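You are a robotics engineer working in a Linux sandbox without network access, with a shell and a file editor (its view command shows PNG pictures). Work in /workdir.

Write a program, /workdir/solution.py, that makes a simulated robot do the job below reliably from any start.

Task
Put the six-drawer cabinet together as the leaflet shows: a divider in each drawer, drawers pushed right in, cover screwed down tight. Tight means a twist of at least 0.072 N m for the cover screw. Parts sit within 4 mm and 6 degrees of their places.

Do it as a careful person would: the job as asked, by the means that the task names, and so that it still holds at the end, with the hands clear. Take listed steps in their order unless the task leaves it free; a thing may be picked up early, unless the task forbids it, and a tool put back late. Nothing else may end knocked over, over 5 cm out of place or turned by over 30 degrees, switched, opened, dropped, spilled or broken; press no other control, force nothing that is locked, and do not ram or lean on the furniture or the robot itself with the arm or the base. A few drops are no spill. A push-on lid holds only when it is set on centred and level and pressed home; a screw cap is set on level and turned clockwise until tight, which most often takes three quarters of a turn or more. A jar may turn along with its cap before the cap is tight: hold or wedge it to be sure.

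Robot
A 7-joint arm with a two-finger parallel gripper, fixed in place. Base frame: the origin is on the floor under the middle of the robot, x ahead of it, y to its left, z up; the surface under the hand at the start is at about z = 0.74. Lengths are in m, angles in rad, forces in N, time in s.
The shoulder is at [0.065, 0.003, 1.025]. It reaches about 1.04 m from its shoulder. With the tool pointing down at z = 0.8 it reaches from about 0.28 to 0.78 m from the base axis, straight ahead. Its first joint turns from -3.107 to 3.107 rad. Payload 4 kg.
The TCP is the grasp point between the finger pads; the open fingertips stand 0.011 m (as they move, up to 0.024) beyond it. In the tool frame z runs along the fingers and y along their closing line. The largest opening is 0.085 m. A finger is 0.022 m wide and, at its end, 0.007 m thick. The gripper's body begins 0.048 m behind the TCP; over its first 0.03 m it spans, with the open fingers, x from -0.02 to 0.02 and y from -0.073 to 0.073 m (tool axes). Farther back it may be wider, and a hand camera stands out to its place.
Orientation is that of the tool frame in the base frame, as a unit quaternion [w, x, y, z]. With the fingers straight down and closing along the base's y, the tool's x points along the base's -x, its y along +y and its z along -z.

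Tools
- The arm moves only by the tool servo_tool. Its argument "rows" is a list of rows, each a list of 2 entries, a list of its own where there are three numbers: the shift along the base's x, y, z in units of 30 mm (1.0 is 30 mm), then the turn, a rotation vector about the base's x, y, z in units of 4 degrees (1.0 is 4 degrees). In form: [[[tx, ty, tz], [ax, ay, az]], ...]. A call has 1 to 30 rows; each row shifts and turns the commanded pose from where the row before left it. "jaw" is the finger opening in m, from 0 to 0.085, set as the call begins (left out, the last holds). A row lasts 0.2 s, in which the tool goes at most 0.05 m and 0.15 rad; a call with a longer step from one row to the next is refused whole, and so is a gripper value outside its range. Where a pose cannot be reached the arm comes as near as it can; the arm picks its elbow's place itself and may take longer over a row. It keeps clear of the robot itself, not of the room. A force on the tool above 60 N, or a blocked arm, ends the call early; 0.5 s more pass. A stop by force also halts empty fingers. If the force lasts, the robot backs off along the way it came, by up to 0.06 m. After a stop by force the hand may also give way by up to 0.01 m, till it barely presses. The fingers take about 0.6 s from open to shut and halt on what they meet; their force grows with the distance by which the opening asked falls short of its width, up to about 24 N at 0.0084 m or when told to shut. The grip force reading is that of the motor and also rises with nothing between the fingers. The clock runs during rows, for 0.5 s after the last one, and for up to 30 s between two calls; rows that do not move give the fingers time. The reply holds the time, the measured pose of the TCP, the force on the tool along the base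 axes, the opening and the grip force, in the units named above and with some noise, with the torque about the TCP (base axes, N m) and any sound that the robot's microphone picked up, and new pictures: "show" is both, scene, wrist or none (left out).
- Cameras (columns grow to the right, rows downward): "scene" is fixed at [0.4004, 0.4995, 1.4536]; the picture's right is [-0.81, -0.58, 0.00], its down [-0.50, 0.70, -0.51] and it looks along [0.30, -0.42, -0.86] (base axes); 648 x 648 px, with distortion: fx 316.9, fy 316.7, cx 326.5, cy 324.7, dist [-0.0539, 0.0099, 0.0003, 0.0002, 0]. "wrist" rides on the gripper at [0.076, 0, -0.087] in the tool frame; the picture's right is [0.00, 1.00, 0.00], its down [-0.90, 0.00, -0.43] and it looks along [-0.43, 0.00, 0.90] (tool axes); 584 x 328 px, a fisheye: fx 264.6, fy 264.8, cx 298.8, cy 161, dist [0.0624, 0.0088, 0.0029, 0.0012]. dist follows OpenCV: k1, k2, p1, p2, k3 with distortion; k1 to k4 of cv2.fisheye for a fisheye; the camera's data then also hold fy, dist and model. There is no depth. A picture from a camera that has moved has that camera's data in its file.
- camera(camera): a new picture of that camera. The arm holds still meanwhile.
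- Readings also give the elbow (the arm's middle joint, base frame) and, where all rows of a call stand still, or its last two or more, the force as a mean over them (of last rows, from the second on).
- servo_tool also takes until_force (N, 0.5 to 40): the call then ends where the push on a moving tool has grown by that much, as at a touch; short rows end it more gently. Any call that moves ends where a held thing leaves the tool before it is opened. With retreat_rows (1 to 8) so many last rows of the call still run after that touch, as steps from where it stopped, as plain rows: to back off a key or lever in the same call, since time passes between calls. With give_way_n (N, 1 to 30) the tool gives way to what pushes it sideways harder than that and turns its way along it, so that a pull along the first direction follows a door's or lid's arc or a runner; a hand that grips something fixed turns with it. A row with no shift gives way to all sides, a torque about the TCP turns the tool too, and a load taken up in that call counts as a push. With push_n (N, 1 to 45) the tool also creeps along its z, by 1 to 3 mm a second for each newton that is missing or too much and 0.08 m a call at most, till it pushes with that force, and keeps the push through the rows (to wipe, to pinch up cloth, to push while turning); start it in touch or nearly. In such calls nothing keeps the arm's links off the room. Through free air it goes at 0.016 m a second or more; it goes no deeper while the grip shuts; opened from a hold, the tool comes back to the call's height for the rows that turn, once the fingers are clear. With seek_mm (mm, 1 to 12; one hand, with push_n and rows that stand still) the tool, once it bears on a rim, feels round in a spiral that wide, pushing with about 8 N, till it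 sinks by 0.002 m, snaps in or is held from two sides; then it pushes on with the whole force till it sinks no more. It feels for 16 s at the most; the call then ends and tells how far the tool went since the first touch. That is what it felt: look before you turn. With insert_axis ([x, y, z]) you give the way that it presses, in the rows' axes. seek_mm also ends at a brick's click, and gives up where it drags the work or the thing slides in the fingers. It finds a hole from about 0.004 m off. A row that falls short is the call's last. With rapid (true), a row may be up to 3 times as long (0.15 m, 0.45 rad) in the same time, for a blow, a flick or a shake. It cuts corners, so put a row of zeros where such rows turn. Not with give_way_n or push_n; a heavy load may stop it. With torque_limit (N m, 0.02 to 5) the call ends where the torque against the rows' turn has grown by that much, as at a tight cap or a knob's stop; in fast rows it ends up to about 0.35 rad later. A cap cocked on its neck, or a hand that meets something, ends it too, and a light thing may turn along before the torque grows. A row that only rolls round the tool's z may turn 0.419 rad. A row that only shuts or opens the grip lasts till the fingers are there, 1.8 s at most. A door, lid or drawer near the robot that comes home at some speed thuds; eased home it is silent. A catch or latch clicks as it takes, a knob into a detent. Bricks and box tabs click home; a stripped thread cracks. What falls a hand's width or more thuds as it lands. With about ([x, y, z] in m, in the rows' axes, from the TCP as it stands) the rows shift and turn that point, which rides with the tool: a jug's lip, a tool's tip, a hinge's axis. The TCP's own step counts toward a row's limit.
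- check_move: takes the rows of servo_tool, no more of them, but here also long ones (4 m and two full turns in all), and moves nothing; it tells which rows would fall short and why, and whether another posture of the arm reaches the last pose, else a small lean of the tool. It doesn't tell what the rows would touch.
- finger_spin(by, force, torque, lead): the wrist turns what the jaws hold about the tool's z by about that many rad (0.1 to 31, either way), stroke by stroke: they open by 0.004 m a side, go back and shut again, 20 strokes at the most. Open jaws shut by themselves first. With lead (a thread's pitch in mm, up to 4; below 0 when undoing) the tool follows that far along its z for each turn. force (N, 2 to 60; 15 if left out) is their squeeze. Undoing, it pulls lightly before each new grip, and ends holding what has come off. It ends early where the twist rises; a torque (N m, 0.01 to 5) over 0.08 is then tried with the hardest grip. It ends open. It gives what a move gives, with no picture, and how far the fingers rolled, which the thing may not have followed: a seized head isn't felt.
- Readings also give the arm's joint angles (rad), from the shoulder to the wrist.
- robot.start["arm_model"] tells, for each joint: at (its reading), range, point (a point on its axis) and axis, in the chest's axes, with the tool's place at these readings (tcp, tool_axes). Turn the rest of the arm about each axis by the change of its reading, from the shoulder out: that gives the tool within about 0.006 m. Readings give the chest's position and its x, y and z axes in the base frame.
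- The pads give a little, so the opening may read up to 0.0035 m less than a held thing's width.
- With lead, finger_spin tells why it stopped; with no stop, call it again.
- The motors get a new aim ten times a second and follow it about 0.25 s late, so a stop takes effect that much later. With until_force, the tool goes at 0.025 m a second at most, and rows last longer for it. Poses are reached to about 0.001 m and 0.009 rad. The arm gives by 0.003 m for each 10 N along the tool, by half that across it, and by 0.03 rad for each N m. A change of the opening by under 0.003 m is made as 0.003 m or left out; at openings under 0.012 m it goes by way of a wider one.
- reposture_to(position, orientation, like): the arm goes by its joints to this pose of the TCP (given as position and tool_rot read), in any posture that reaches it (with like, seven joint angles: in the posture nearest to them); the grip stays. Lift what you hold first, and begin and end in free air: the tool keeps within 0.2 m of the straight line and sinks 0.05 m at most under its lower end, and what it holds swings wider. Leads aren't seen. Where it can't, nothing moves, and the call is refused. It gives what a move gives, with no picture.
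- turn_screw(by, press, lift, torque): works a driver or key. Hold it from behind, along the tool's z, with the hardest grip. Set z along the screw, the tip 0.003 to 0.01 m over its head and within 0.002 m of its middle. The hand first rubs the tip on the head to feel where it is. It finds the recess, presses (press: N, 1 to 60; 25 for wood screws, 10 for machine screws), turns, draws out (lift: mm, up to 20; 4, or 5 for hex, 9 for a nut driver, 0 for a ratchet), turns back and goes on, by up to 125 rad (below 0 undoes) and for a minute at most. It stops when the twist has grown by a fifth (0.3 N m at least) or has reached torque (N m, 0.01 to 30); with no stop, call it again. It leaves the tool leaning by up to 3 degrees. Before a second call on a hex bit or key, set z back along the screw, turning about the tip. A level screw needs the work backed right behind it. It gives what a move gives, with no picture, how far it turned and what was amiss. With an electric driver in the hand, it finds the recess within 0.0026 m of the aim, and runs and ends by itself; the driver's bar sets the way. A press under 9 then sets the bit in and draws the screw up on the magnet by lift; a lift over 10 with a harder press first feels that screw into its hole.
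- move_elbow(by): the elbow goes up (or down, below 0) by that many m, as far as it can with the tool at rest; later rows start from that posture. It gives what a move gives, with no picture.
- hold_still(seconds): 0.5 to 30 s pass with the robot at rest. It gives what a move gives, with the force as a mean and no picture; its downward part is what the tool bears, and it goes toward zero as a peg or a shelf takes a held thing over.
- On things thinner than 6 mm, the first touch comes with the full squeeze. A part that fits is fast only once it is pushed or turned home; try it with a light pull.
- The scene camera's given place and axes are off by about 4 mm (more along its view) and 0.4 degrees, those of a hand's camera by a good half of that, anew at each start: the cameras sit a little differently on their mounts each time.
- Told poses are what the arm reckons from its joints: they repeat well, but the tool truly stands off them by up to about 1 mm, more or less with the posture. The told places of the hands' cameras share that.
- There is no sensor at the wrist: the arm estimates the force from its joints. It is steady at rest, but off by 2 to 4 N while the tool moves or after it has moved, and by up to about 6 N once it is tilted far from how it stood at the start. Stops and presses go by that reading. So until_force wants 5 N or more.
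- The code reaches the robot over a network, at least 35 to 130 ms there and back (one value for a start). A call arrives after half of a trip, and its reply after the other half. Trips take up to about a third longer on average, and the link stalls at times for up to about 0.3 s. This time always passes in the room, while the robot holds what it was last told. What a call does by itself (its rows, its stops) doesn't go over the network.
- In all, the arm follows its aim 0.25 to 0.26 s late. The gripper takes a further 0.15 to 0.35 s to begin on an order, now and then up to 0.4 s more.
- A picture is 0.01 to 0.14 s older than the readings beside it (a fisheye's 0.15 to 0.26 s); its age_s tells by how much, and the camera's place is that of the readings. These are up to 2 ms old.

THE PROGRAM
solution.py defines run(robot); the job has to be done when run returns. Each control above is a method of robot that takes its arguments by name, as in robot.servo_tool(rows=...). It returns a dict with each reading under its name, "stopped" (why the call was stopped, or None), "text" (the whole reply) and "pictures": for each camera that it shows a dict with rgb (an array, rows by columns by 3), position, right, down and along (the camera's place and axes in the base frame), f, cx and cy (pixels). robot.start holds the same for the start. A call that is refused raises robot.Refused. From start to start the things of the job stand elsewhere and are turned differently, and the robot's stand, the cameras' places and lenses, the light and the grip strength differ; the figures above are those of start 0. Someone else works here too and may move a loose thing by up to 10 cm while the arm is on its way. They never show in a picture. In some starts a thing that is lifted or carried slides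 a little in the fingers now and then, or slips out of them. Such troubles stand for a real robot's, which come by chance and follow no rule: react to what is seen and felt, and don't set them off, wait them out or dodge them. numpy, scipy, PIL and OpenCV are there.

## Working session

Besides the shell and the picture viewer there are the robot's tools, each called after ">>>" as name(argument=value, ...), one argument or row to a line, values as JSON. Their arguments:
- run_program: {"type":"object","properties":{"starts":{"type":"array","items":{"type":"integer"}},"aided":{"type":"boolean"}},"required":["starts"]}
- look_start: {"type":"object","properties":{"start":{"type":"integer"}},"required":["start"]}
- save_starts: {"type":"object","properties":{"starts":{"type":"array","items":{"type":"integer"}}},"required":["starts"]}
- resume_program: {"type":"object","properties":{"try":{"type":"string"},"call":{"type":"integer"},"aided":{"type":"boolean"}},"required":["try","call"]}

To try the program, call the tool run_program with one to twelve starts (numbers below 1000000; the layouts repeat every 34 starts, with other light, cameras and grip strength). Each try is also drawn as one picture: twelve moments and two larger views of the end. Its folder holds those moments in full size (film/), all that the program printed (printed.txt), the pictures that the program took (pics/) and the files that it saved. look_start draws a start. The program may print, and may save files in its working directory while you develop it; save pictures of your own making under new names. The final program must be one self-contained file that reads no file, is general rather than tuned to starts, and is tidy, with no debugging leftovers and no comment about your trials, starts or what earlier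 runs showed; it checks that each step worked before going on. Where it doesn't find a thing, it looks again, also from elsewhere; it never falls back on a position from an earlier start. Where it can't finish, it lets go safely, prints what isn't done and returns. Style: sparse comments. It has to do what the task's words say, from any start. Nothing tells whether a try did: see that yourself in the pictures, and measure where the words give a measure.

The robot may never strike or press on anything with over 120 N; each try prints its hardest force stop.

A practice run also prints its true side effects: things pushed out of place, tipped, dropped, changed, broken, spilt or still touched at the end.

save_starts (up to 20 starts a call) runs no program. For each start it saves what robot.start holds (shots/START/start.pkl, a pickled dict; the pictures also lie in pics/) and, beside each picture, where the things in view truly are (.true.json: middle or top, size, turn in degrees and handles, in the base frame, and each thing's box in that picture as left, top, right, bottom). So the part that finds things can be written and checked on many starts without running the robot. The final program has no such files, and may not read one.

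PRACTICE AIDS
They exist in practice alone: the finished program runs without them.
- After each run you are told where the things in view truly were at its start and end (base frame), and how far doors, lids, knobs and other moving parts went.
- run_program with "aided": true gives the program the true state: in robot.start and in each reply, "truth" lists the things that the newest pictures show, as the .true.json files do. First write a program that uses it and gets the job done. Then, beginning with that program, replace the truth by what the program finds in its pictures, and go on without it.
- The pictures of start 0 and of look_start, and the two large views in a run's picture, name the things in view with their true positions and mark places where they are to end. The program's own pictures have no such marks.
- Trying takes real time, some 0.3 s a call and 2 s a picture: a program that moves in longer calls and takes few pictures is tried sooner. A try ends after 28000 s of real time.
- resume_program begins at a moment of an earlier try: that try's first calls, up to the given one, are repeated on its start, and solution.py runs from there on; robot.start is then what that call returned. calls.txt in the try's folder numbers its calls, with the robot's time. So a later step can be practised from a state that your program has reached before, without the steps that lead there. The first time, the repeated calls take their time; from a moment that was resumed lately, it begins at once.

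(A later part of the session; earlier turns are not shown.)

```bash
cd /workdir; cat src/c_parts.py src/e_map.py
```

```text
# ---------------------------------------------------------------- the parts (mm, origin at the middle of the foot)

BAYS = (-0.057, 0.0, 0.057)
DRAWER_HOME, OVERTRAVEL = -0.0003, 0.001
SLIGHT = range(-20, 21, 10)
SLOTS = [(i - 2.5) * 34 for i in range(6)]
LANDS = [-102.6] + [y + side for y in SLOTS for side in (-2.2, 2.2)] + [102.6]

FRAME = Shape([[-100, 100, -57.8, 57.8, 4, 15.6]]
              + mirrored([[87.9, 100, -57.8, 57.8, 15.6, 88], [84.25, 87.9, -54.5, 48.5, 15.6, 49.8],
                          [27.2, 29.9, -53.75, 48.3, 15.6, 49.8]])
              + mirrored([[84.25, 87.9, 54.5, 57.8, 15.6, 88]], 'xy'),
              rings=[(x, 0, 88, 2.67) for x in (-94, 94)], hidden=mirrored([[92, 96, 38, 42, 88, 92]], 'xy'))
COVER = Shape([[-100, 100, -58, 58, 2, 7]], rings=[(x, y, 7, 2.65) for x in (-94, 94) for y in (-40, 0, 40)],
              hidden=[[-52, 52, -6, 6, 7, 44], [-80, 80, -45, 45, 0, 2]])
SHELF = Shape([[-87, 87, -51, 51, 0, 3.5]] + mirrored([[27.2, 29.9, -51, 51, 3.5, 36.8], [84.4, 87, -51, 51, 3.5, 36.8]]))
PANEL = Shape([[-87, 87, -1.8, 1.8, 0, 71]], step=5)
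STAND = Shape([[-70, 70, -19.8, 19.8, 0, 5]] + mirrored([[-70, 70, 2.2, 19.8, 5, 20]], 'y'))
DRAWER = Shape([[-26, 26, -50, 50, 0, 3.3], [-11, 11, -63, -50, 4, 13.5]] + mirrored([[23.4, 26, -50, 50, 3.3, 32]])
               + mirrored([[-23.4, 23.4, 47.4, 50, 3.3, 32]], 'y'), hidden=mirrored([[20.5, 23.4, 2, 4.5, 3.3, 30]], 'xy'))
DIVIDER = Shape([[-22.5, 22.5, -1.5, 1.5, 0, 27]], step=3)
RACK = Shape([[-29.8, 29.8, -102.6, 102.6, 0, 5], [-29.8, 29.8, 102.6, 145, 0, 12.9]]
             + [[-29.8, 29.8, a, b, 5, 13.6] for a, b in zip(LANDS[::2], LANDS[1::2])])
SCREW = Turned([(2.1, 0, 13.5), (4.15, 13.5, 17.5)])
HEAD = Turned([(4.15, 0, 0)])
PADS = Lines([[(-10.9, 42.6, -22), (-10.9, 42.6, 5)], [(-6, 42.6, 11), (6, 42.6, 11)], [(11, 45.5, 7.3), (11, 48, 7.3)],
              [(11, 44.1, -22), (11, 44.1, 5)], [(11, 49.2, -22), (11, 49.2, 5)], [(11, 45.5, -26.4), (11, 48, -26.4)]])


def fingertip(width):
    """How far the fingertips stand beyond the TCP."""
    return 0.0242 - 0.05715 * (1 - np.sqrt(1 - (width / 0.1143 - 0.087) ** 2))


def finger_boxes(width):
    half, tip = width * 500, fingertip(width) / MM
    boxes = mirrored([[-11.5, 11.5, half - 0.5, half + 8, tip - 38, tip + 0.5],
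                      [-14, 14, half + 2, half + 17, tip - 48, tip - 22],
                      [-20, 20, 0.6 * half, half + 30, -48, tip - 42]], 'y') + [[-22, 22, -73, 73, -80, -48]]
    return np.array(boxes).reshape(-1, 3, 2) * MM


@functools.cache
def hand(width):
    """Boxes round the fingers, the gripper's body, the camera and the wrist, and points all over them."""
    rear = np.array([[-42, 42, -48, 48, -170, -85], [42, 102, -40, 40, -170, -78], [-56, -42, -20, 20, -140, -80],
                     [-42, 42, -42, 42, -350, -190]])
    boxes = np.concatenate([finger_boxes(width), rear.reshape(-1, 3, 2) * MM])
    spots = [[np.linspace(a, b, 2 + int((b - a) / (0.007 - 0.12 * min(0, box[2, 1])))) for a, b in box] for box in boxes]
    return boxes, np.concatenate([list(itertools.product(*axes)) for axes in spots])


def contacts(shape, T, width, margins):
    """For each margin, how many points of a shape and of the hand, at pose T in its frame, are that near the other."""
    boxes, points = hand(width)
    points = apply(T, points)
    points = points[inside(np.c_[shape.low, shape.high][None], points, 0.015)]
    edges = apply(inv(T), shape.skin) if len(points) else points
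    return np.array([inside(shape.boxes, points, margin).sum() + inside(boxes, edges, margin).sum() for margin in margins])


class Grip:
    """A pinch: the fingertips' pose in a part's frame, the thickness there, and what speaks against it."""

    def __init__(self, tip, width, cost, sort=None):
        self.width, self.opening, self.cost, self.sort = width, min(width + 0.015, 0.085), cost, sort
        self.pose = tip @ shift(z=-fingertip(width))

    def suits(self, place, floor):
        """Whether the hand comes from above and clears the floor when the part has this pose."""
        T = place @ self.pose
        return T[2, 2] < -0.4 and (hand(self.width)[1] @ T[2, :3]).min() + T[2, 3] > floor - 0.7 * MM


def grips(at, yaws, thick, leans=(0,), cost=0.0):
    """Pinches from above with the fingertips at a point (mm), leaning about the closing line."""
    return [Grip(flat(*np.array(at) * MM, yaw * DEG) @ turn(y=lean * DEG) @ DOWN, thick * MM, cost + abs(lean) / 25)
            for yaw in yaws for lean in leans]


def off_middle(z, thick, offset):
    """Pinches on a long part, moved toward one end so that the camera has that end in sight."""
    return [grips((side * offset(lean), 0, z), [90 + side * 90], thick, [lean])[0] for side in (-1, 1) for lean in SLIGHT]


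def screw_pinches():
    """Grips on a lying screw, across it or aslant. A leaning pad's edge has to pass under the middle of what it meets."""
    head, tip = apply(LYING, [(0, 0, 0.0155), (0, 0, 0)])
    found = []
    for heading, lean, inset in itertools.product(range(0, 360, 15), (0, 8, 15, 22, 30, 38), np.array([3, 5, 8, 11]) * MM):
        frame, slope = flat(*head[:2], 0.0003, heading * DEG), np.tan(lean * DEG)
        along, aside, _ = apply(inv(frame), tip)
        if inset * slope < 0.0024 and (abs(aside) < MM or (inset + along) * slope < 0.0012):
            pad = inv(LYING) @ frame @ shift(-inset, 0.4 * aside) @ turn(y=-lean * DEG) @ shift(0.011) @ DOWN
            cost = lean / 80 + 15 * abs(aside) + 0.001 / inset
            found += [Grip(pad @ turn(z=back * np.pi), 0.0085 + 0.6 * abs(aside), cost, (heading, back)) for back in (0, 1)]
    return found


@functools.cache
def pinches(kind):
    """Grips from all round across each of a kind's bars: deep, shallow, or with the tips flush with a far face."""
    if kind.shape is SCREW:
        return screw_pinches()
    found = []
    for bar, (axis, box) in enumerate(kind.bars):
        box = np.reshape(box, (3, 2)) * MM
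        across, *plane = np.roll(np.eye(3), -'xyz'.index(axis), 0)
        half, plane = np.ptp(box, axis=1) / 2, np.array(plane)
        face = np.array(list(itertools.product(np.arange(-29, 30, 2) / 30, repeat=2))) @ (plane * half)
        for angle in range(0, 360, 15):
            z = np.array([np.cos(angle * DEG), np.sin(angle * DEG)]) @ plane
            x = np.cross(across, z)
            for side in np.linspace(-1, 1, 11) * max((face @ x).max(), 0.018):
                strip = face[np.abs(face @ x - side) < 0.0105] @ z
                if not len(strip):
                    continue
                flush = [(abs(n) @ half - 0.0003 - side * (n @ x) - 0.011 * abs(n @ x)) / (n @ z)
                         for n in np.r_[plane, -plane] if n @ z > 0.3]
                for depth in {round(min(d, strip.min() + 0.016), 4) for d in flush + [1, strip.min() + 0.007]}:
                    area = np.sum(strip < depth) * np.prod(plane @ half) / (15 * MM) ** 2
                    tip = pose(box.mean(1) + side * x + depth * z, np.c_[x, across, z])
                    lever = np.linalg.norm(plane @ (tip[:3, 3] - kind.shape.centre))
                    for back in (0, 1) if area > 3 else ():
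                        cost = 1.2 / np.sqrt(area) + kind.heft * lever
                        found.append(Grip(tip @ turn(z=back * np.pi), 2 * half @ across, cost, (bar, angle, back)))
    return [grip for grip in found
            if not any(contacts(kind.shape, grip.pose, width, [0]) for width in (grip.opening, grip.width + 0.0015))]


def resting(shape, *turns, sunk=0.0):
    """The shape after each of these turns (degrees about x and y), on the level z = 0 with its centre over the origin."""
    turns = [turn(x * DEG, y * DEG) for x, y in turns]
    return [shift(*-apply(R, shape.centre)[:2], -apply(R, shape.corners)[:, 2].min() - sunk) @ R for R in turns]


class Kind:
    """What a part looks like from above, how it is held to fit it, where else it can be pinched, and how it can rest.

    The stances come in ranks, the proper one first; those that are sunk stand in a slot of the holder.
    """

    def __init__(self, shape, colour, levels=(), holds=(), bars=(), stances=None, even=True, holder=None, heft=6):
        self.shape, self.colour, self.levels, self.grips, self.bars = shape, colour, levels, holds, bars
        self.even, self.holder, self.heft = even, holder, heft
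        self.foot = shape.boxes[0] if shape is DRAWER else np.c_[shape.low, shape.high]
        self.stances = stances or [[np.eye(4)]]


def drawer_kind(colour):
    bars = [('x', [-26, 26, -50, 50, 0, 32]), ('z', [-26, 26, -50, 50, 0, 32]), ('x', [-11, 11, -63, -50, 4, 13.5])]
    bars += [('x', wall) for wall in mirrored([[23.4, 26, -50, 50, 0, 32]])]
    bars += [('y', wall) for wall in mirrored([[-26, 26, 47.4, 50, 0, 32]], 'y')]
    return Kind(DRAWER, colour, (0.003, 0.028), grips((0, -48.7, 18), (0, 180), 2.6), bars,
                [[np.eye(4)], resting(DRAWER, (0, 90), (0, -90), (-90, 0)), resting(DRAWER, (180, 0))], even=False)


LYING = shift(-0.0087, 0, 0.0021) @ turn(y=81 * DEG)
KINDS = {
    'frame': Kind(FRAME, 'teal', (0.015, 0.045), bars=[('x', [-29.9, 29.9, -40, 40, 15.6, 49.8])], even=False, heft=40),
    'cover': Kind(COVER, 'teal', (0.005,), off_middle(26, 12, lambda lean: 8 - 0.4 * lean),
                  [('y', [-50, 50, -6, 6, 20, 44]), ('z', [-100, 100, -58, 58, 2, 7])], heft=15),
    'blue drawer': drawer_kind('blue'),
    'yellow drawer': drawer_kind('yellow'),
    'rack': Kind(RACK, 'wood', (0.003, 0.015), even=False),
    'stand': Kind(STAND, 'wood', (0.003, 0.015)),
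    'shelf': Kind(SHELF, 'grey', (0.003, 0.015), grips((0, 0, 15), (90, 270), 59.8, SLIGHT[:-1]),
                  [('x', [a, b, -51, 51, 0, 36.8])
                   for a, b in ((-29.9, 29.9), (27.2, 29.9), (-29.9, -27.2), (84.4, 87), (-87, -84.4))],
                  [[np.eye(4)], resting(SHELF, (90, 0), (-90, 0)), resting(SHELF, (180, 0))], heft=12),
    'back panel': Kind(PANEL, 'wood', (), off_middle(48, 3.6, lambda lean: max(0, 22 + 2.1 * lean)),
                       [(axis, [-87, 87, -1.8, 1.8, 0, 71]) for axis in 'yz'],
                       [resting(PANEL, (0, 0), (180, 0), sunk=0.014), resting(PANEL, (0, 90), (0, -90), sunk=0.014),
                        resting(PANEL, (90, 0), (-90, 0))], holder='stand', heft=12),
    'divider': Kind(DIVIDER, 'grey', (), grips((0, 0, 13), (0, 180), 3),
                    [(axis, [-22.5, 22.5, -1.5, 1.5, 0, 27]) for axis in 'xyz'],
                    [resting(DIVIDER, (0, 0), (180, 0), sunk=0.0055), resting(DIVIDER, (90, 0), (-90, 0))], holder='rack'),
    # A lying screw is taken by its head between the pads' corners, which leaves its tip free.
    'screw': Kind(SCREW, 'grey', (), grips((0, 0, 12.5), range(0, 360, 30), 8.5) + grips((-6.7, 0, 10.6), [0], 8.5, [-18])
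                  + grips((0, 0, 12.5), range(0, 360, 45), 8.5, (-15, 15), 0.7), stances=[[LYING]]),
}
SEATS = {'stand': [shift(z=0.005)], 'rack': [shift(0, y * MM, 0.005) for y in SLOTS]}
TOPS = {'stand': 0.02, 'rack': 0.0136, 'cover': 0.007}


class Part:
    def __init__(self, name, place=np.eye(4), base=None):
        self.name, self.kind, self.shape, self.pose = name, KINDS[name], KINDS[name].shape, place
        self.base, self.load = None, []
        self.fallen, self.misses, self.tries = False, 0, []
        self.rest_on(base)

    def move_to(self, place):
        for part in self.load:
            part.move_to(place @ inv(self.pose) @ part.pose)
        self.pose = place

    def rest_on(self, base):
        if self.base:
            self.base.load.remove(self)
        self.base = base
        if base:
            base.load.append(self)

    def root(self):
        return self.base.root() if self.base else self

    def family(self):
        return [self] + [part for rider in self.load for part in rider.family()]

    def whole(self):
        shape = self.shape
        for part in self.family()[1:]:
            if part.shape is not SCREW:
                shape = shape.bearing(part.shape, inv(self.pose) @ part.pose)
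        return shape

    @property
    def fitted(self):
        return self.base is not None and self.base.name not in SEATS

    @property
    def centre(self):
        return apply(self.pose, self.shape.centre)


# ---------------------------------------------------------------- the table seen from above

CELL = 0.004
GRID = np.stack(np.meshgrid(np.arange(0, 1.15, CELL), np.arange(-0.75, 0.85, CELL), indexing='ij'), -1)


def cells_at(z):
    return np.c_[GRID.reshape(-1, 2), np.full(GRID[..., 0].size, z)]


def cells_under(points):
    cells = np.clip(np.rint((points[:, :2] - GRID[0, 0]) / CELL).astype(int), 0, np.array(GRID.shape[:2]) - 1)
    return cells[:, 0], cells[:, 1]


def footprint(shape, T, margin=0.0):
    """The cells under a shape, and within the margin of it."""
    corners = apply(T, shape.corners + margin * np.sign(shape.corners - shape.centre))
    hull = cv2.convexHull(np.int32(16 * (corners[:, :2] - GRID[0, 0]) / CELL)[:, ::-1].copy())
    return cv2.fillConvexPoly(np.zeros(GRID.shape[:2], np.uint8), hull, 1, shift=4) > 0


class Plan:
    """The colours that a set of pictures shows on levels above the table."""

    def __init__(self, views, height, table):
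        self.views, self.height, self.table, self.levels = views, height, table, {}

    def level(self, z):
        if z not in self.levels:
            points = cells_at(self.height + z)
            labels = [np.where(view.shows(points), view.colours(points, self.table), -1) for view in self.views]
            self.levels[z] = np.array(labels, np.int8).reshape(-1, *GRID.shape[:2])
        return self.levels[z]

    def share(self, colours, heights):
        """Per cell, the share of the pictures that show one of the colours; zero where none looks."""
        labels = np.concatenate([self.level(z) for z in heights])
        return np.isin(labels, [COLOURS.index(c) for c in colours]).sum(0) / np.maximum((labels >= 0).sum(0), 1)

    def top(self):
        """The cells of the table top with what stands on it: the oblong that shows most table, drawn out to the back."""
        worth = (1.5 * self.share(['table'], [0]) - 0.5) * (self.level(0) >= 0).any(0)
        grid, options = np.stack(np.mgrid[0:1.2:0.012, -0.9:0.9:0.012], -1), []
        for yaw in np.arange(-60, 61, 1.5) * DEG:
            R = turn(z=yaw)[:2, :2]
            sums = ndimage.map_coordinates(worth, ((grid @ R.T - GRID[0, 0]) / CELL).T, order=1).T.cumsum(0).cumsum(1)
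            near, far = np.triu_indices(len(sums), 20)
            bands = sums[far] - sums[near]
            gains = bands - np.minimum.accumulate(bands, axis=1)
            band, left = np.unravel_index(gains.argmax(), gains.shape)
            options.append((gains.max(), R, grid[near[band], bands[band, :left + 1].argmin()], grid[far[band], left]))
        _, R, low, high = max(options, key=lambda option: option[0])
        return ((GRID @ R > low) & (GRID @ R < high + [0.15, 0.012])).all(2)

    def bare_round(self, shape, T):
        """The share of the cells round a standing shape where the table shows."""
        return np.mean(self.share(['table'], [0])[footprint(shape, T, 0.014) & ~footprint(shape, T, 0.004)] > 0.2)

    def clutter(self, parts):
        """Points over covered table that no picture sees past, to the table or to one of the parts."""
        bare = np.any([self.share(['table'], [0]) > 0.3] + [footprint(part.shape, part.pose, 0.004) for part in parts], 0)
        space = np.stack([cells_at(self.height + z).reshape(*bare.shape, 3)[::2, ::2]
                          for z in np.arange(0.012, 0.25, 0.012)])
        solid, sights = np.tile((self.top & ~bare)[::2, ::2], (len(space), 1, 1)), np.zeros(space.shape[:3], int)
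        for view in self.views:
            points = space[solid]
            shown = view.shows(points)
            past = shown & (view.colours(points, self.table) == 0)
            for part in parts:
                box, eye = np.c_[part.shape.low - 0.005, part.shape.high + 0.005], view.camera[:3, 3]
                ray = np.flatnonzero(shown & ~past)
                past[ray] = hides(box[None], apply(inv(part.pose), eye), apply(inv(part.pose), 9 * points[ray] - 8 * eye))
            sights[solid] += shown
            solid[solid.copy()] = ~past
        lumps = ndimage.label(solid & (sights > 1))[0]
        return cKDTree(space[(lumps > 0) & np.isin(lumps, lumps[0])])

    def oblongs(self, colours, heights, size, count):
        """The poses (up to a half turn) of the patches most like an oblong of this size and colour."""
        fill = np.float32(np.clip((self.share(colours, heights) - 0.35) / 0.5, 0, 1))
        xy = np.stack(np.meshgrid(*[np.arange(-40, 41) * CELL] * 2, indexing='ij'), -1)
        yaws, scores = np.arange(0, 180, 4) * DEG, []
        for yaw in yaws:
            out = (np.abs(xy @ turn(z=yaw)[:2, :2]) - np.array(size) / 2).max(2)
            inner, outer = np.clip(0.5 - out / CELL, 0, 1), np.clip(3.5 - out / CELL, 0, 1)
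            rim = outer - inner
            scores.append(cv2.filter2D(fill, -1, np.float32(inner / inner.sum() - 0.8 * rim / rim.sum())))
        best, which, found = np.max(scores, 0) * self.top, np.argmax(scores, 0), []
        while len(found) < count and best.max() > 0.25:
            cell = np.unravel_index(best.argmax(), best.shape)
            found.append(flat(*GRID[cell], self.height, yaws[which[cell]]))
            local = (GRID - GRID[cell]) @ found[-1][:2, :2]
            best[(np.abs(local) < np.array(size) / 2 + 0.4 * min(size)).all(2)] = 0
        return found

    def strays(self, part, parts, fixtures, area):
        """Spots in the area where the part's colour shows beside the known parts, the likeliest first."""
        cells = np.argwhere((self.top & area)[::2, ::2])
        heights = self.height + np.arange(0.002, 0.14, 0.006)
        points = np.concatenate([np.c_[GRID[2 * cells[:, 0], 2 * cells[:, 1]], np.full(len(cells), z)] for z in heights])
        marks = np.maximum(evidence(self.views, points, part.kind.colour, self, parts) - 0.15, 0)
        marks[marks > 0] *= np.where(fixtures.query(points[marks > 0], distance_upper_bound=0.02)[0] < 1, 0.02, 1)
        field = np.zeros(GRID[::2, ::2].shape[:2] + heights.shape)
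        field[cells[:, 0], cells[:, 1]] = marks.reshape(len(heights), -1).T
        field = ndimage.gaussian_filter(field, np.linalg.norm(part.shape.high - part.shape.centre) / 0.022, mode='constant')
        peaks = np.argwhere((field == ndimage.maximum_filter(field, 5)) & (field > 0.002))
        spots = np.c_[GRID[2 * peaks[:, 0], 2 * peaks[:, 1]], heights[peaks[:, 2]]]
        return spots[np.argsort(-field[tuple(peaks.T)] / (0.02 + np.sum((spots - part.centre)[:, :2] ** 2, 1)))]

    def specks(self, colour, z, left_out):
        """Small spots on a plain ground of this colour and level, each after its clarity."""
        points, total, count = cells_at(self.height + z + 0.003), 0, 0
        for view in self.views:
            ground, odd = view.ground(17)
            odd = cv2.GaussianBlur(np.minimum(odd, 0.7), (0, 0), 1.5)
            plain = view.shows(points) & (ground.colours(points, self.table) == COLOURS.index(colour))
            plain = plain.reshape(left_out.shape)
            pixels = np.float32(view.project(points)).reshape(GRID.shape)
            total, count = total + plain / (cv2.remap(odd, pixels, None, cv2.INTER_LINEAR) + 0.02) ** 2, count + plain
        odd = np.where(left_out, 0.08, np.where(count > 1, np.sqrt(count / (total + 1e-6)), 0.7))
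        ring = np.abs(np.hypot(*np.mgrid[-5:6, -5:6]) - 4.7) < 0.6
        clarity = (odd / ndimage.percentile_filter(odd, 75, footprint=ring)) * (count > 1) * self.top * ~left_out
        cells = np.argwhere((clarity == ndimage.maximum_filter(clarity, 5)) & (clarity > 1.8))
        return [(clarity[i, j], np.r_[GRID[i, j], self.height + z]) for i, j in cells]
```

```bash
cd /workdir; cat src/d_sight.py
```

```text
# ---------------------------------------------------------------- pictures

# log(red / green) and log(blue / green), less the table's
TINTS = {'table': [(0, 0)], 'grey': [(-0.06, 0.15)], 'teal': [(-0.3, 0.28)], 'wood': [(0.2, -0.1)],
         'blue': [(-0.4, 0.75), (-0.7, 1.0)], 'yellow': [(0.2, -0.8), (0.22, -1.5)], 'other': [(-0.6, -0.3), (0.7, -0.3)]}
COLOURS = list(TINTS)


class View:
    """A picture of the wrist camera, with the tool's pose and the opening at that moment."""

    def __init__(self, reply, mount):
        self.lens = picture = reply['pictures']['wrist']
        self.width = reply['width']
        self.image = picture['rgb'].astype(np.float32)
        axes = Rotation.from_matrix(np.stack([picture['right'], picture['down'], picture['along']], 1)).as_matrix()
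        self.tool = pose(reply['position'], axes @ MOUNT[:3, :3].T)
        self.camera = self.tool @ mount
        grain = np.abs(self.image - cv2.GaussianBlur(self.image, (0, 0), 2))
        self.faint = 0.8 + 1.1 * np.median(grain)
        self.labels = None

    def project(self, points):
        p, lens = apply(inv(self.camera), points), self.lens
        r = np.hypot(p[..., 0], p[..., 1]) + 1e-12
        angle = np.arctan2(r, p[..., 2])
        scale = angle * np.polyval(list(lens['dist'][3::-1]) + [1], angle ** 2) / r
        return np.stack([p[..., 0] * scale * lens['f'] + lens['cx'], p[..., 1] * scale * lens['fy'] + lens['cy']], -1)

    def shows(self, points, others=(), border=4):
        """Which points lie in the picture, not hidden by the hand or the other parts."""
        pixels, eye = self.project(points), self.camera[:3, 3]
        seen = ((pixels > border) & (pixels < np.array(self.image.shape[1::-1]) - 1 - border)).all(1)
        for boxes, T in [(finger_boxes(self.width), self.tool)] + [(part.shape.boxes, part.pose) for part in others]:
            seen[seen] = ~hides(boxes, apply(inv(T), eye), apply(inv(T), points[seen]))
        return seen

    def tones(self, blur=1.2):
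        """Per pixel: the two colour ratios and the brightness, as logarithms."""
        r, g, b = np.log(cv2.GaussianBlur(self.image, (0, 0), blur) + 3).transpose(2, 0, 1)
        return np.stack([r - g, b - g, g], -1)

    def colours(self, points, table):
        """The index in COLOURS of what the picture shows at these points."""
        if self.labels is None:
            tones = self.tones() - table
            away = [np.min([np.linalg.norm(tones[..., :2] - tint, axis=-1) for tint in TINTS[name]], 0) for name in COLOURS]
            self.labels = np.argmin(away, 0)
            self.labels[(self.labels < 2) & (tones[..., 2] < -1.2)] = COLOURS.index('other')
        return self.labels[self.cells(self.project(points))]

    def cells(self, pixels):
        """Rows and columns of the nearest pixels."""
        pixels = np.clip(np.rint(pixels).astype(int), 0, np.array(self.image.shape[1::-1]) - 1)
        return pixels[..., 1], pixels[..., 0]

    def likeness(self, colour, table):
        """Per pixel, from -1 to 1, how much more it is like this colour than like any other, glare allowed for."""
        tones, white = self.tones(0.8) - table, np.array(TINTS['grey'][0])
        own = np.min([np.linalg.norm(tones[..., :2] - tint - glare * (white - tint), axis=-1) + 0.06 * glare
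                      for tint in TINTS[colour] for glare in (0, 0.2, 0.4, 0.6)], 0)
        rest = np.min([np.linalg.norm(tones[..., :2] - tint, axis=-1)
                       for name in COLOURS if name != colour for tint in TINTS[name]], 0)
        return np.where((colour == 'grey') & (tones[..., 2] < -1), -1, np.clip((rest - own) / 0.08, -1, 1))

    def edges(self, parts):
        """For each of 12 directions, how far each pixel is from an edge that runs so and is none of the parts'."""
        smooth = cv2.GaussianBlur(self.image, (0, 0), 0.9)
        dx, dy = (cv2.Sobel(smooth, -1, *order, scale=1 / 8) for order in ((1, 0), (0, 1)))
        xx, yy, xy = ((a * b).sum(2) for a, b in ((dx, dx), (dy, dy), (dx, dy)))
        across, slope = 0.5 * np.arctan2(2 * xy, xx - yy), np.sqrt(xx + yy)
        grid, step = np.mgrid[:slope.shape[0], :slope.shape[1]], np.array([np.sin(across), np.cos(across)])
        flanks = np.maximum(*(ndimage.map_coordinates(slope, grid + k * step, order=1) for k in (-1, 1)))
        ridge = slope > np.maximum(1.6 * self.faint, flanks)
        known = np.zeros((12,) + slope.shape, np.uint8)
        for part in parts:
            edges = Edges(self, part.shape, part.pose, [other for other in parts if other is not part], 0, 9999)
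            bins = np.rint(np.arctan2(*edges.normals.T[::-1]) * 12 / np.pi).astype(int) % 12
            known[(bins, *self.cells(edges.pixels))] = 1
        maps = []
        for i in range(12):
            along = ridge & (np.abs(wrap(2 * across - i * np.pi / 6)) < 0.55)
            old = cv2.dilate(known[i], np.ones((5, 5))) > 0
            maps.append(np.minimum(*(cv2.distanceTransform(np.uint8(~mask), cv2.DIST_L2, 3) + extra
                                     for mask, extra in ((along & ~old, 0), (along, 1.5)))))
        return np.array(maps)

    def ground(self, size):
        """The picture without what is smaller than so many pixels, and how much each pixel stands out from that."""
        plain = copy.copy(self)
        plain.image, plain.labels = np.float32(cv2.medianBlur(np.uint8(self.image), size)), None
        return plain, np.abs(self.tones(0.8) - plain.tones(0.8)) @ np.float32([1, 2, 0.5])

    def steel(self, table):
        """Per pixel, how much greyer and brighter it is than the ground round it; a shadow counts for little."""
        own, plain = (view.tones(0.8) - table for view in (self, self.ground(41)[0]))
        tinge, rest = (np.linalg.norm(tones[..., :2] - TINTS['grey'][0], axis=-1) for tones in (plain, own))
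        light = (own - plain)[..., 2]
        return np.float32(np.minimum(3 * np.maximum(tinge - rest, 0) + np.maximum(0.5 * light, -0.25 * light), 0.45))


def table_tone(views):
    tones = np.concatenate([view.tones(2)[10:200:3, 100:-100:3].reshape(-1, 3) for view in views])
    counts, *bins = np.histogram2d(tones[:, 0], tones[:, 1], 100, [[-1, 1], [-1, 1]])
    counts = ndimage.gaussian_filter(counts, 1)
    # The table is the most yellowish of the colours that fill much of the pictures.
    peaks = np.argwhere((counts == ndimage.maximum_filter(counts, 5)) & (counts > 0.3 * counts.max()))
    i, j = peaks[peaks[:, 1].argmin()]
    return np.median(tones[np.linalg.norm(tones[:, :2] - [bins[0][i] + 0.01, bins[1][j] + 0.01], axis=1) < 0.05], 0)


# ---------------------------------------------------------------- fitting a shape's edges to pictures

class Edges:
    """The edges that a picture shows across a shape's outline, up to reach pixels from it."""

    def __init__(self, view, shape, T, others, reach, most=900):
        self.view = view
        local, tangents = shape.outline(apply(inv(T), view.camera[:3, 3]))
        points, tangents = apply(T, local), tangents @ T[:3, :3].T
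        pixels = view.project(points)
        along = (view.project(points + 1e-3 * tangents) - pixels) / 1e-3
        length = np.linalg.norm(along, axis=1)
        keep = np.flatnonzero((isinstance(shape, Lines) | view.shows(points, others)) & (length > 2))
        keep = keep[::len(keep) // most + 1]
        self.local, self.pixels, self.normals = local[keep], pixels[keep], unit(along[keep])[:, ::-1] * [-1, 1]
        broadside = np.linalg.norm(np.cross(unit(points - view.camera[:3, 3]), unit(tangents)), axis=1)
        self.worth = np.minimum(2 * broadside, 1)[keep]
        along = unit(along[keep]) * np.clip(length[keep, None] / 10, 0.25, 1)
        steps = np.arange(-np.ceil(2 * reach) - 5, np.ceil(2 * reach) + 6) / 2
        self.offsets = steps[4:-4]
        self.peaks = self.strength = np.zeros((0, len(self.offsets)))
        if len(keep):
            xy = (self.pixels[:, None] + steps[:, None] * self.normals[:, None]).astype(np.float32)
            profile = np.mean([cv2.remap(view.image, xy + np.float32(k * along[:, None]), None, cv2.INTER_CUBIC,
                                         borderMode=cv2.BORDER_REPLICATE) for k in (-2.4, -1.2, 0, 1.2, 2.4)], 0)
            slope = np.linalg.norm(2 * ndimage.gaussian_filter1d(profile, 1.3, axis=1, order=1), axis=2)[:, 3:-3]
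            before, at, after = slope[:, :-2], slope[:, 1:-1], slope[:, 2:]
            self.peaks = self.offsets + 0.25 * (before - after) / np.minimum(before - 2 * at + after, -1e-6)
            self.strength = np.clip((at / view.faint - 1) / 2.5, 0, 1) * ((at > before) & (at >= after))

    def match(self, spread):
        """Takes the likeliest edge for each point; gives how many points' worth of the outline are borne out."""
        merit = self.strength * np.exp(-0.5 * (np.clip(self.peaks / spread, -9, 9)) ** 2)
        best = np.arange(len(merit)), merit.argmax(1)
        self.weights = self.strength[best]
        self.found = self.pixels + self.normals * np.where(self.weights > 0, self.peaks[best], 0)[:, None]
        return merit[best] @ self.worth

    def misfit(self, T, pivot):
        """Pixels from the outline to the matched edges, and how the outline answers to a nudge about the pivot."""
        points = apply(T, self.local)
        pixels = self.view.project(points)
        pull = np.stack([((self.view.project(points + 1e-5 * axis) - pixels) * self.normals).sum(1) / 1e-5
                         for axis in pivot[:3, :3].T], 1)
        return ((self.found - pixels) * self.normals).sum(1), np.c_[pull, np.cross(apply(inv(pivot), points), pull)]

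    def trust(self, miss, spread):
        return self.weights * self.worth / (1 + (miss / spread) ** 2) ** 2 / 0.7 ** 2


def slack(x=0.0, y=0.0, z=0.0, rx=0.0, ry=0.0, rz=0.0):
    """How far a pose may be off, in mm and degrees."""
    return np.array([x * MM, y * MM, z * MM, rx * DEG, ry * DEG, rz * DEG]) + 1e-7


def search(shape, T, views, doubt, pivot, others):
    """The nudge within the doubt that puts most of the outline on edges, tried over the three widest ways."""
    sets = [Edges(view, shape, T, others, 1, 900 // len(views)) for view in views]
    for edges in sets:
        edges.match(1)
    motion = np.concatenate([edges.misfit(T, pivot)[1] for edges in sets]) * doubt
    if len(motion) < 3:
        return np.zeros(6)
    travel = np.sqrt(np.mean(motion ** 2, 0))
    ways = np.argsort(-travel)[:3]
    counts = np.clip(np.ceil(travel[ways] / 0.6), 1, 14).astype(int)
    blur = max(0.6, 0.8 * (travel[ways] / counts).max())
    reach = min(np.percentile(np.abs(motion[:, ways]).sum(1), 90) + 2, 45)
    sets = [Edges(view, shape, T, others, reach, 900 // len(views)) for view in views]
    strength = np.concatenate([edges.strength * edges.worth[:, None] for edges in sets])
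    merit = ndimage.grey_dilation(np.log(strength + 1e-3), mode='nearest',
                                  structure=-0.5 * (np.arange(-12, 13)[None] / 2 / blur) ** 2)
    merit = np.exp(merit).astype(np.float32)
    merit[:, [0, -1]] = 0
    grid = np.array(list(itertools.product(*[np.linspace(-1, 1, 2 * n + 1) for n in counts])), np.float32)
    columns = np.float32(2 * motion[:, ways]) @ grid.T + np.float32(merit.shape[1] / 2)
    score = np.take_along_axis(merit, np.clip(columns, 0, merit.shape[1] - 1).astype(np.int32), 1).mean(0)
    step = np.zeros(6)
    step[ways] = grid[np.argmax(score * (1 - 0.03 * (grid ** 2).sum(1)))]
    return step * doubt


def fit(shape, T, views, doubt, pivot=None, others=()):
    """The pose near T that suits the pictures, the share of the outline that they bear out, and its point count."""
    pivot = T if pivot is None else pivot
    step = search(shape, T, views, doubt, pivot, others)
    for spread in (1.5, 1.0, 0.7):
        sets = [Edges(view, shape, nudge(T, step, pivot), others, 2 * spread) for view in views]
        merit, count = sum(edges.match(spread) for edges in sets), sum(edges.worth.sum() for edges in sets)
        for _ in range(3):
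            normal, pull = np.diag(4 / doubt ** 2), -4 * step / doubt ** 2
            for edges in sets:
                miss, motion = edges.misfit(nudge(T, step, pivot), pivot)
                weighed = motion.T * edges.trust(miss, spread)
                normal, pull = normal + weighed @ motion, pull + weighed @ miss
            step = step + np.linalg.solve(normal, pull)
    return nudge(T, step, pivot), merit / max(count, 8), count


def fit_held(shape, T, view, pivot, others):
    """As fit, for a part between the pads: it can slide and swivel along them, and hardly move across them."""
    options = [fit(shape, T, [view], slack(1.5, 0.7, 1.2, 0.7, 1.2, 0.7), pivot, others)]
    for swivel in (0, -5, 5, -10, 10, -16, 16):
        slid, share, count = fit(shape, nudge(T, slack(z=2, ry=swivel), pivot), [view],
                                 slack(6, 0.7, 6, 0.7, 3.5, 0.7), pivot, others)
        options.append((slid, share - 0.04 - 0.002 * abs(swivel), count))
    return max(options, key=lambda option: (option[1] - 0.3) * option[2])


def plate_end(part, T, view, table):
    """How far along its length a plate seen edge-on stands from T, by the lower corner nearer the camera."""
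    side, offsets = np.sign(apply(inv(T), view.camera[:3, 3])[0]), np.arange(-60, 61) * 1e-4
    points = apply(T, [[(side * (part.shape.high[0] + x), y * part.shape.high[1], 0) for y in (-0.4, 0, 0.4)]
                       for x in offsets])
    profile = cv2.remap(view.image, np.float32(view.project(points)), None, cv2.INTER_CUBIC).mean(1)
    tones = np.log(np.maximum(ndimage.gaussian_filter1d(profile, 3, axis=0), 0) + 3)
    tints = tones[:, [0, 2]] - tones[:, [1]] - table[:2]
    change = np.linalg.norm(tints[20:] - tints[:-20], axis=1)
    edge = 10 + np.argmax(change >= max(0.6 * change.max(), 0.15))
    if change.max() < 0.15 or np.linalg.norm(tints[:edge - 9].mean(0) - TINTS[part.kind.colour][0]) > 0.3:
        return np.inf
    slope = np.linalg.norm(ndimage.gaussian_filter1d(profile, 3.5, axis=0, order=1), axis=1)
    return side * offsets[edge + np.argmax(slope[edge:edge + 13])]


def lying_screw(views, spot, table, parts):
    """The pose of a screw that lies near a spot on a plain level, and how well its silhouette and its edges match."""
    xy = np.stack(np.mgrid[-56:57, -56:57], -1) * 0.5 * MM
    points = spot + np.dstack([xy, np.full(xy.shape[:2], 0.0033)])
    steel = np.mean([cv2.remap(view.steel(table), np.float32(view.project(points)), None, cv2.INTER_LINEAR)
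                     for view in views], 0)
    options = []
    for yaw in np.arange(0, 360, 5) * DEG:
        local = xy[28:-28, 28:-28] @ turn(z=yaw)[:2, :2]
        along, across = np.abs(np.array([local, local - [0.0067, 0]]) / MM).transpose(3, 0, 1, 2)
        out = np.minimum(np.maximum(along[0] - 8.7, across[0] - 2.1), np.maximum(along[1] - 2.4, across[1] - 4.15))
        figure = np.float32(np.clip(0.5 - out, 0, 1))
        score = np.nan_to_num(cv2.matchTemplate(steel, figure, cv2.TM_CCOEFF_NORMED, mask=np.float32(out < 4)), posinf=0)
        cell = np.unravel_index(score.argmax(), score.shape)
        options.append((flat(*spot + np.r_[xy[28:, 28:][cell], 0], yaw) @ LYING, score[cell]))
    options.sort(key=lambda option: -option[1])
    ends = options[0], next(option for option in options if option[0][:3, 2] @ options[0][0][:3, 2] < -0.8)
    fits = [(*fit(SCREW, T, views, slack(1, 1, 0, rz=3), pose(spot), parts)[:2], match) for T, match in ends]
    return max(fits, key=lambda option: option[1] + option[2])


def screw_in_hole(views, seat):
    """The pose of a screw in a wide hole, upright or leaning on the rim, and how well the pictures bear it out."""
    options, pivot = [fit(SCREW, seat, views, slack(1.5, 1.5, 0))[:2]], seat @ shift(z=0.0035)
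    for angle in np.arange(8) * np.pi / 4:
        T = nudge(seat, slack(rx=10 * np.cos(angle), ry=10 * np.sin(angle)), pivot)
        T, share, _ = fit(SCREW, T, views, slack(0.5, 0.5, 0.5, 4, 4), pivot)
        options.append((T, share - 0.08))
    return max(options, key=lambda option: option[1])


def screw_near(views, spot, table, parts):
    """The pose of a screw that lies or stands near a spot on a plain level; None if the pictures show something else."""
    T, share, match = lying_screw(views, spot, table, parts)
    foot = shift(*apply(T, SCREW.centre)[:2], spot[2])
    for stance in (foot, foot @ shift(z=0.0175) @ DOWN):
        standing, borne, count = fit(SCREW, stance, views, slack(7, 7, 0), pose(spot), parts)
        if borne > share + 0.1 and count > 40:
            T, share = standing, borne
    metal, beside = [], []
    for view in views:
        grey = view.likeness('grey', table)
        metal.append(grey[view.cells(view.project(apply(T, np.linspace(0.002, 0.016, 8)[:, None] * UP)))].mean())
        angles = np.arange(120) * 3 * DEG
        circle = np.c_[np.cos(angles), np.sin(angles)] @ view.camera[:3, :2].T
        rings = apply(T, SCREW.centre) + np.arange(15, 28, 3)[:, None, None] * MM * circle
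        beside.append(np.median(((grey > 0) & (view.ground(41)[1] > 0.12))[view.cells(view.project(rings))].sum(1)))
    # Metal that goes on beyond a screw's length may be the shaft of a tool.
    return T if max(metal) > 0.2 and match + share > (1.13 if min(beside) < 2 else 1.28) else None


def support(shape, T, views, others=()):
    """The share of the outline that the pictures bear out; a middling one if little of it is seen."""
    sets = [Edges(view, shape, T, others, 2) for view in views]
    return (sum(edges.match(0.8) for edges in sets) + 3) / (sum(edges.worth.sum() for edges in sets) + 10)


def facing(shape, T, views, others=()):
    """By how much the pictures favour the pose over the same turned about."""
    return support(shape.marks(), T, views, others) - support(shape.marks(), T @ ABOUT, views, others)


def calibrate(views, known, mount, height):
    """Adjusts the camera's mount, the table's height, the parts' poses and the arm's small errors to one another."""
    pairs, parts = [], [part for part in known if not part.base]
    for (i, view), (j, part) in itertools.product(enumerate(views), enumerate(parts)):
        others = [other for other in known if other is not part]
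        if view.shows(apply(part.pose, part.shape.corners)).sum() >= 4:
            T, share, count = fit(part.shape, part.pose, [view], slack(9, 9, 4, rz=4), others=others)
            if share > 0.35 and count > 60:
                pairs.append((i, j, T, others))
    doubt = np.concatenate([slack(3, 3, 3, 0.3, 0.3, 0.3), [0.5 * MM]]
                           + [slack(0.4, 0.4, 0.4, 0.04, 0.04, 0.04)] * len(views) + [slack(30, 30, 0, rz=20)] * len(parts))
    state, tools, places = np.zeros(len(doubt)), [view.tool for view in views], [part.pose for part in parts]
    sets = [Edges(views[i], parts[j].shape, T, others, 2) for i, j, T, others in pairs]
    pads = [Edges(view, PADS, fit(PADS, view.tool, [view], slack(5, 5, 8))[0], (), 2) for view in views[::2]]
    for spread in (8, 3, 1.5, 1.0, 0.7, 0.7):
        if spread < 1.5:
            sets = [Edges(views[i], parts[j].shape, parts[j].pose, others, 2 * spread) for i, j, _, others in pairs]
        normal, pull = np.diag(1 / doubt ** 2), -state / doubt ** 2
        for (i, j, _, _), edges in zip(pairs, sets):
            edges.match(min(spread, 1))
            miss, by_part = edges.misfit(parts[j].pose, places[j])
            by_mount, by_arm = (-edges.misfit(parts[j].pose, pivot)[1] for pivot in (views[i].camera, tools[i]))
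            motion = np.c_[by_mount, by_part[:, 2], by_arm, by_part]
            columns = np.r_[0:7, 7 + 6 * i + np.arange(6), 7 + 6 * (len(views) + j) + np.arange(6)]
            weighed = motion.T * edges.trust(miss, spread)
            normal[np.ix_(columns, columns)] += weighed @ motion
            pull[columns] += weighed @ miss
        for edges, step in zip(pads, state[7:].reshape(-1, 6)[::2]):
            edges.match(1)
            miss, motion = edges.misfit(nudge(edges.view.tool, step, edges.view.tool), edges.view.camera)
            normal[:6, :6] += motion.T * edges.trust(miss, spread) @ motion
            pull[:6] -= motion.T * edges.trust(miss, spread) @ miss
        state += np.linalg.solve(normal, pull)
        steps, fixed = state[7:].reshape(-1, 6), nudge(mount, state[:6], mount)
        for view, tool, step in zip(views, tools, steps):
            view.camera = nudge(tool, step, tool) @ fixed
        for part, place, step in zip(parts, places, steps[len(views):]):
            part.move_to(shift(z=state[6]) @ nudge(place, step, place))
    return fixed, height + state[6]


# ---------------------------------------------------------------- finding a part that lies anyhow

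def evidence(views, points, colour, plan, parts):
    """Per point, from -1 to 1, how far the pictures tell of something of this colour that is none of the parts."""
    votes = np.array([np.float32(view.likeness(colour, plan.table))[view.cells(view.project(points))] for view in views])
    some = np.flatnonzero((votes > 0.3).sum(0) > len(views) // 8)
    votes, voters = votes[:, some], np.full(len(some), 0.25 * len(views))
    for view, vote in zip(views, votes):
        eye, seen = view.camera[:3, 3], view.shows(points[some], parts)
        vote *= seen
        rays = points[some[vote > 0]] - eye
        new = view.shows(eye + 3 * rays, [part for part in parts if part.kind.colour == colour])
        new &= plan.top[cells_under(eye + rays * (plan.height - eye[2]) / np.minimum(rays[:, 2:], -MM))]
        vote[vote > 0] *= np.where(new, 1, 0.25)
        voters += 0.75 * seen
    total = np.full(len(points), -1.0)
    total[some] = np.maximum((np.minimum(votes, 1.5 * votes).sum(0) - 0.5) / voters, -1)
    return total


class Search:
    """Anneals many poses of a shape toward those that fill a field of evidence and put their edges on the pictures'."""

    def __init__(self, shape, field, origin, cell, views, parts):
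        self.shape, self.field, self.origin, self.cell = shape, field, origin, cell
        self.views, self.rng = [(view, view.edges(parts)) for view in views], np.random.default_rng(0)
        self.middle = (shape.points.min(0) + shape.points.max(0)) / 2 * UP
        self.radius = np.linalg.norm(shape.high - shape.centre)
        chosen = np.linspace(0, len(shape.points) - 1, 60).astype(int)
        self.edge, self.tangents = shape.points[chosen] - self.middle, unit(shape.tangents[chosen])
        pull = np.minimum(0.7 * cell, shape.high - shape.centre)
        inner = np.r_[shape.points[chosen], (shape.points[chosen[::2]] + shape.points[chosen[::-2]]) / 2]
        self.inner = np.clip(inner, shape.low + pull, shape.high - pull) - self.middle

    def score(self, R, at, blur):
        """blur is how far a pose may be off."""
        turned = R.as_matrix().transpose(0, 2, 1)
        cells = (self.inner @ turned + at[:, None] - self.origin) / self.cell
        score = ndimage.map_coordinates(self.field, cells.transpose(2, 0, 1), order=1, cval=-1).mean(1)
        points, tangents = self.edge @ turned + at[:, None], self.tangents @ turned
        for view, distances in self.views if blur < 0.15 * self.radius else ():
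            pixels = view.project(points)
            along = view.project(points + 1e-4 * tangents) - pixels
            bins = np.rint(np.arctan2(along[..., 0], -along[..., 1]) * 12 / np.pi).astype(int) % 12
            near = 1 / (1 + (distances[(bins, *view.cells(pixels))] / (1 + blur * 600)) ** 2)
            score += 1.5 * near.mean(1) / len(self.views)
        return score

    def anyhow(self, spot):
        """Starts from poses turned every way, where there is evidence near the spot."""
        points = self.origin + self.cell * np.indices(self.field.shape).reshape(3, -1).T
        marked = ndimage.gaussian_filter(np.maximum(self.field, 0), self.radius / self.cell / 4).ravel() ** 3 + 1e-15
        marked *= np.exp(-np.sum((points - spot) ** 2, 1) / (0.5 * self.radius + 0.025) ** 2)
        at, R = self.rng.choice(points, 30000, p=marked / marked.sum()), Rotation.from_quat(self.rng.normal(size=(30000, 4)))
        return self.anneal(R, at, self.score(R, at, self.radius), 0.3, 1)

    def resting(self, places):
        """Starts from these poses, slid and swung on the table."""
        level, T = np.array([1, 1, 0, 0, 0, 1]), np.array(places)[self.rng.integers(len(places), size=30000)]
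        noise = self.rng.uniform(-1, 1, (len(T), 6)) * level
        at = T[:, :3] @ np.r_[self.middle, 1] + (0.4 * self.radius + 0.02) * noise[:, :3]
        R = Rotation.from_rotvec(np.pi * noise[:, 3:]) * Rotation.from_matrix(T[:, :3, :3])
        return self.anneal(R, at, self.score(R, at, 0.08 * self.radius), 0.08, level)

    def anneal(self, R, at, scores, widest, free):
        """The distinct poses that come out, the best first."""
        for stage, spread in enumerate(np.geomspace(widest, 0.006, 24)):
            keep = np.argsort(-scores)[:max(16, int(500 * 0.8 ** stage))]
            noise = self.rng.normal(size=(len(keep), 30, 6)) * spread * free * (np.arange(30) > 0)[:, None]
            at = (at[keep, None] + 0.5 * self.radius * noise[..., :3]).reshape(-1, 3)
            R = Rotation.from_rotvec(noise[..., 3:].reshape(-1, 3)) * R[np.repeat(keep, 30)]
            scores = self.score(R, at, spread * self.radius)
            best = scores.reshape(-1, 30).argmax(1) + 30 * np.arange(len(keep))
            R, at, scores = R[best], at[best], scores[best]
        found = []
        for i in np.argsort(-scores):
            T = pose(at[i], R[i].as_matrix()) @ pose(-self.middle)
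            if all(self.shape.apart(T, other) > 0.004 for other in found):
                found.append(T)
        return found

    def filled(self, T):
        return self.score(Rotation.from_matrix(T[None, :3, :3]), apply(T, [self.middle]), self.radius)[0]


def locate(part, views, far_views, spot, plan, parts):
    """The pose of a part that lies anyhow near a spot, and how well the pictures bear it out."""
    shape, height = part.shape, plan.height
    radius = np.linalg.norm(shape.high - shape.centre)
    cell, reach = min(0.004, radius / 14), 1.2 * radius + 0.025
    origin = np.r_[spot[:2] - reach, max(height - cell / 2, spot[2] - reach)]
    grid = np.stack(np.mgrid[tuple(slice(a, b, cell) for a, b in zip(origin, spot + reach))], -1)
    points = grid.reshape(-1, 3)
    field = np.minimum(evidence(views + far_views, points, part.kind.colour, plan, parts), plan.top[cells_under(points)])
    for other in parts:
        field[field > -1] -= inside(other.shape.boxes, apply(inv(other.pose), points[field > -1]), -cell / 2)
    search = Search(shape, (field - (points[:, 2] < height)).reshape(grid.shape[:3]), origin, cell, views, parts)
    middle, options = pose(search.middle), []
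    stances = [T for T in sum(part.kind.stances, []) if apply(T, shape.corners)[:, 2].min() > -MM]
    for guess in search.anyhow(spot)[:3] + search.resting([shift(*spot[:2], height) @ T for T in stances])[:2]:
        guesses = [guess @ middle @ turn(*np.pi * axis) @ inv(middle) for axis in np.r_[np.zeros((1, 3)), np.eye(3)]]
        for T in [max(guesses, key=lambda T: T[2, 2])] if part.kind.holder else guesses:
            for doubt in (slack(2, 2, 2, 0.5, 0.5, 0.5), slack(1, 1, 1, 2, 2, 2)):
                T, share, count = fit(shape, T, views, doubt, T @ middle, parts)
            gap_below = apply(T, shape.boxes.transpose(0, 2, 1))[..., 2].min() - height
            flat_down = gap_below < 0.005 and np.abs(T[2, :3]).max() > 0.99
            propped = any(inside(other.shape.boxes, apply(inv(other.pose) @ T, shape.skin), 0.005).any() for other in parts)
            merit = share * count / (count + 15) + 30 * min(0, gap_below + 0.003) - 0.12 * (not flat_down and not propped)
            # The shelf's upright faces take on the table's colour.
            merit += 0.02 * T[2, 2] + min(0, search.filled(T) - 0.1) * (shape is not SHELF or not flat_down)
            options.append((merit, (merit - 0.33) * count, T))
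    # A pose with few edges in sight suits a bare outline well; the one that accounts for more edges is the true one.
    return max(options, key=lambda option: option[1])[2], max(option[0] for option in options)
```

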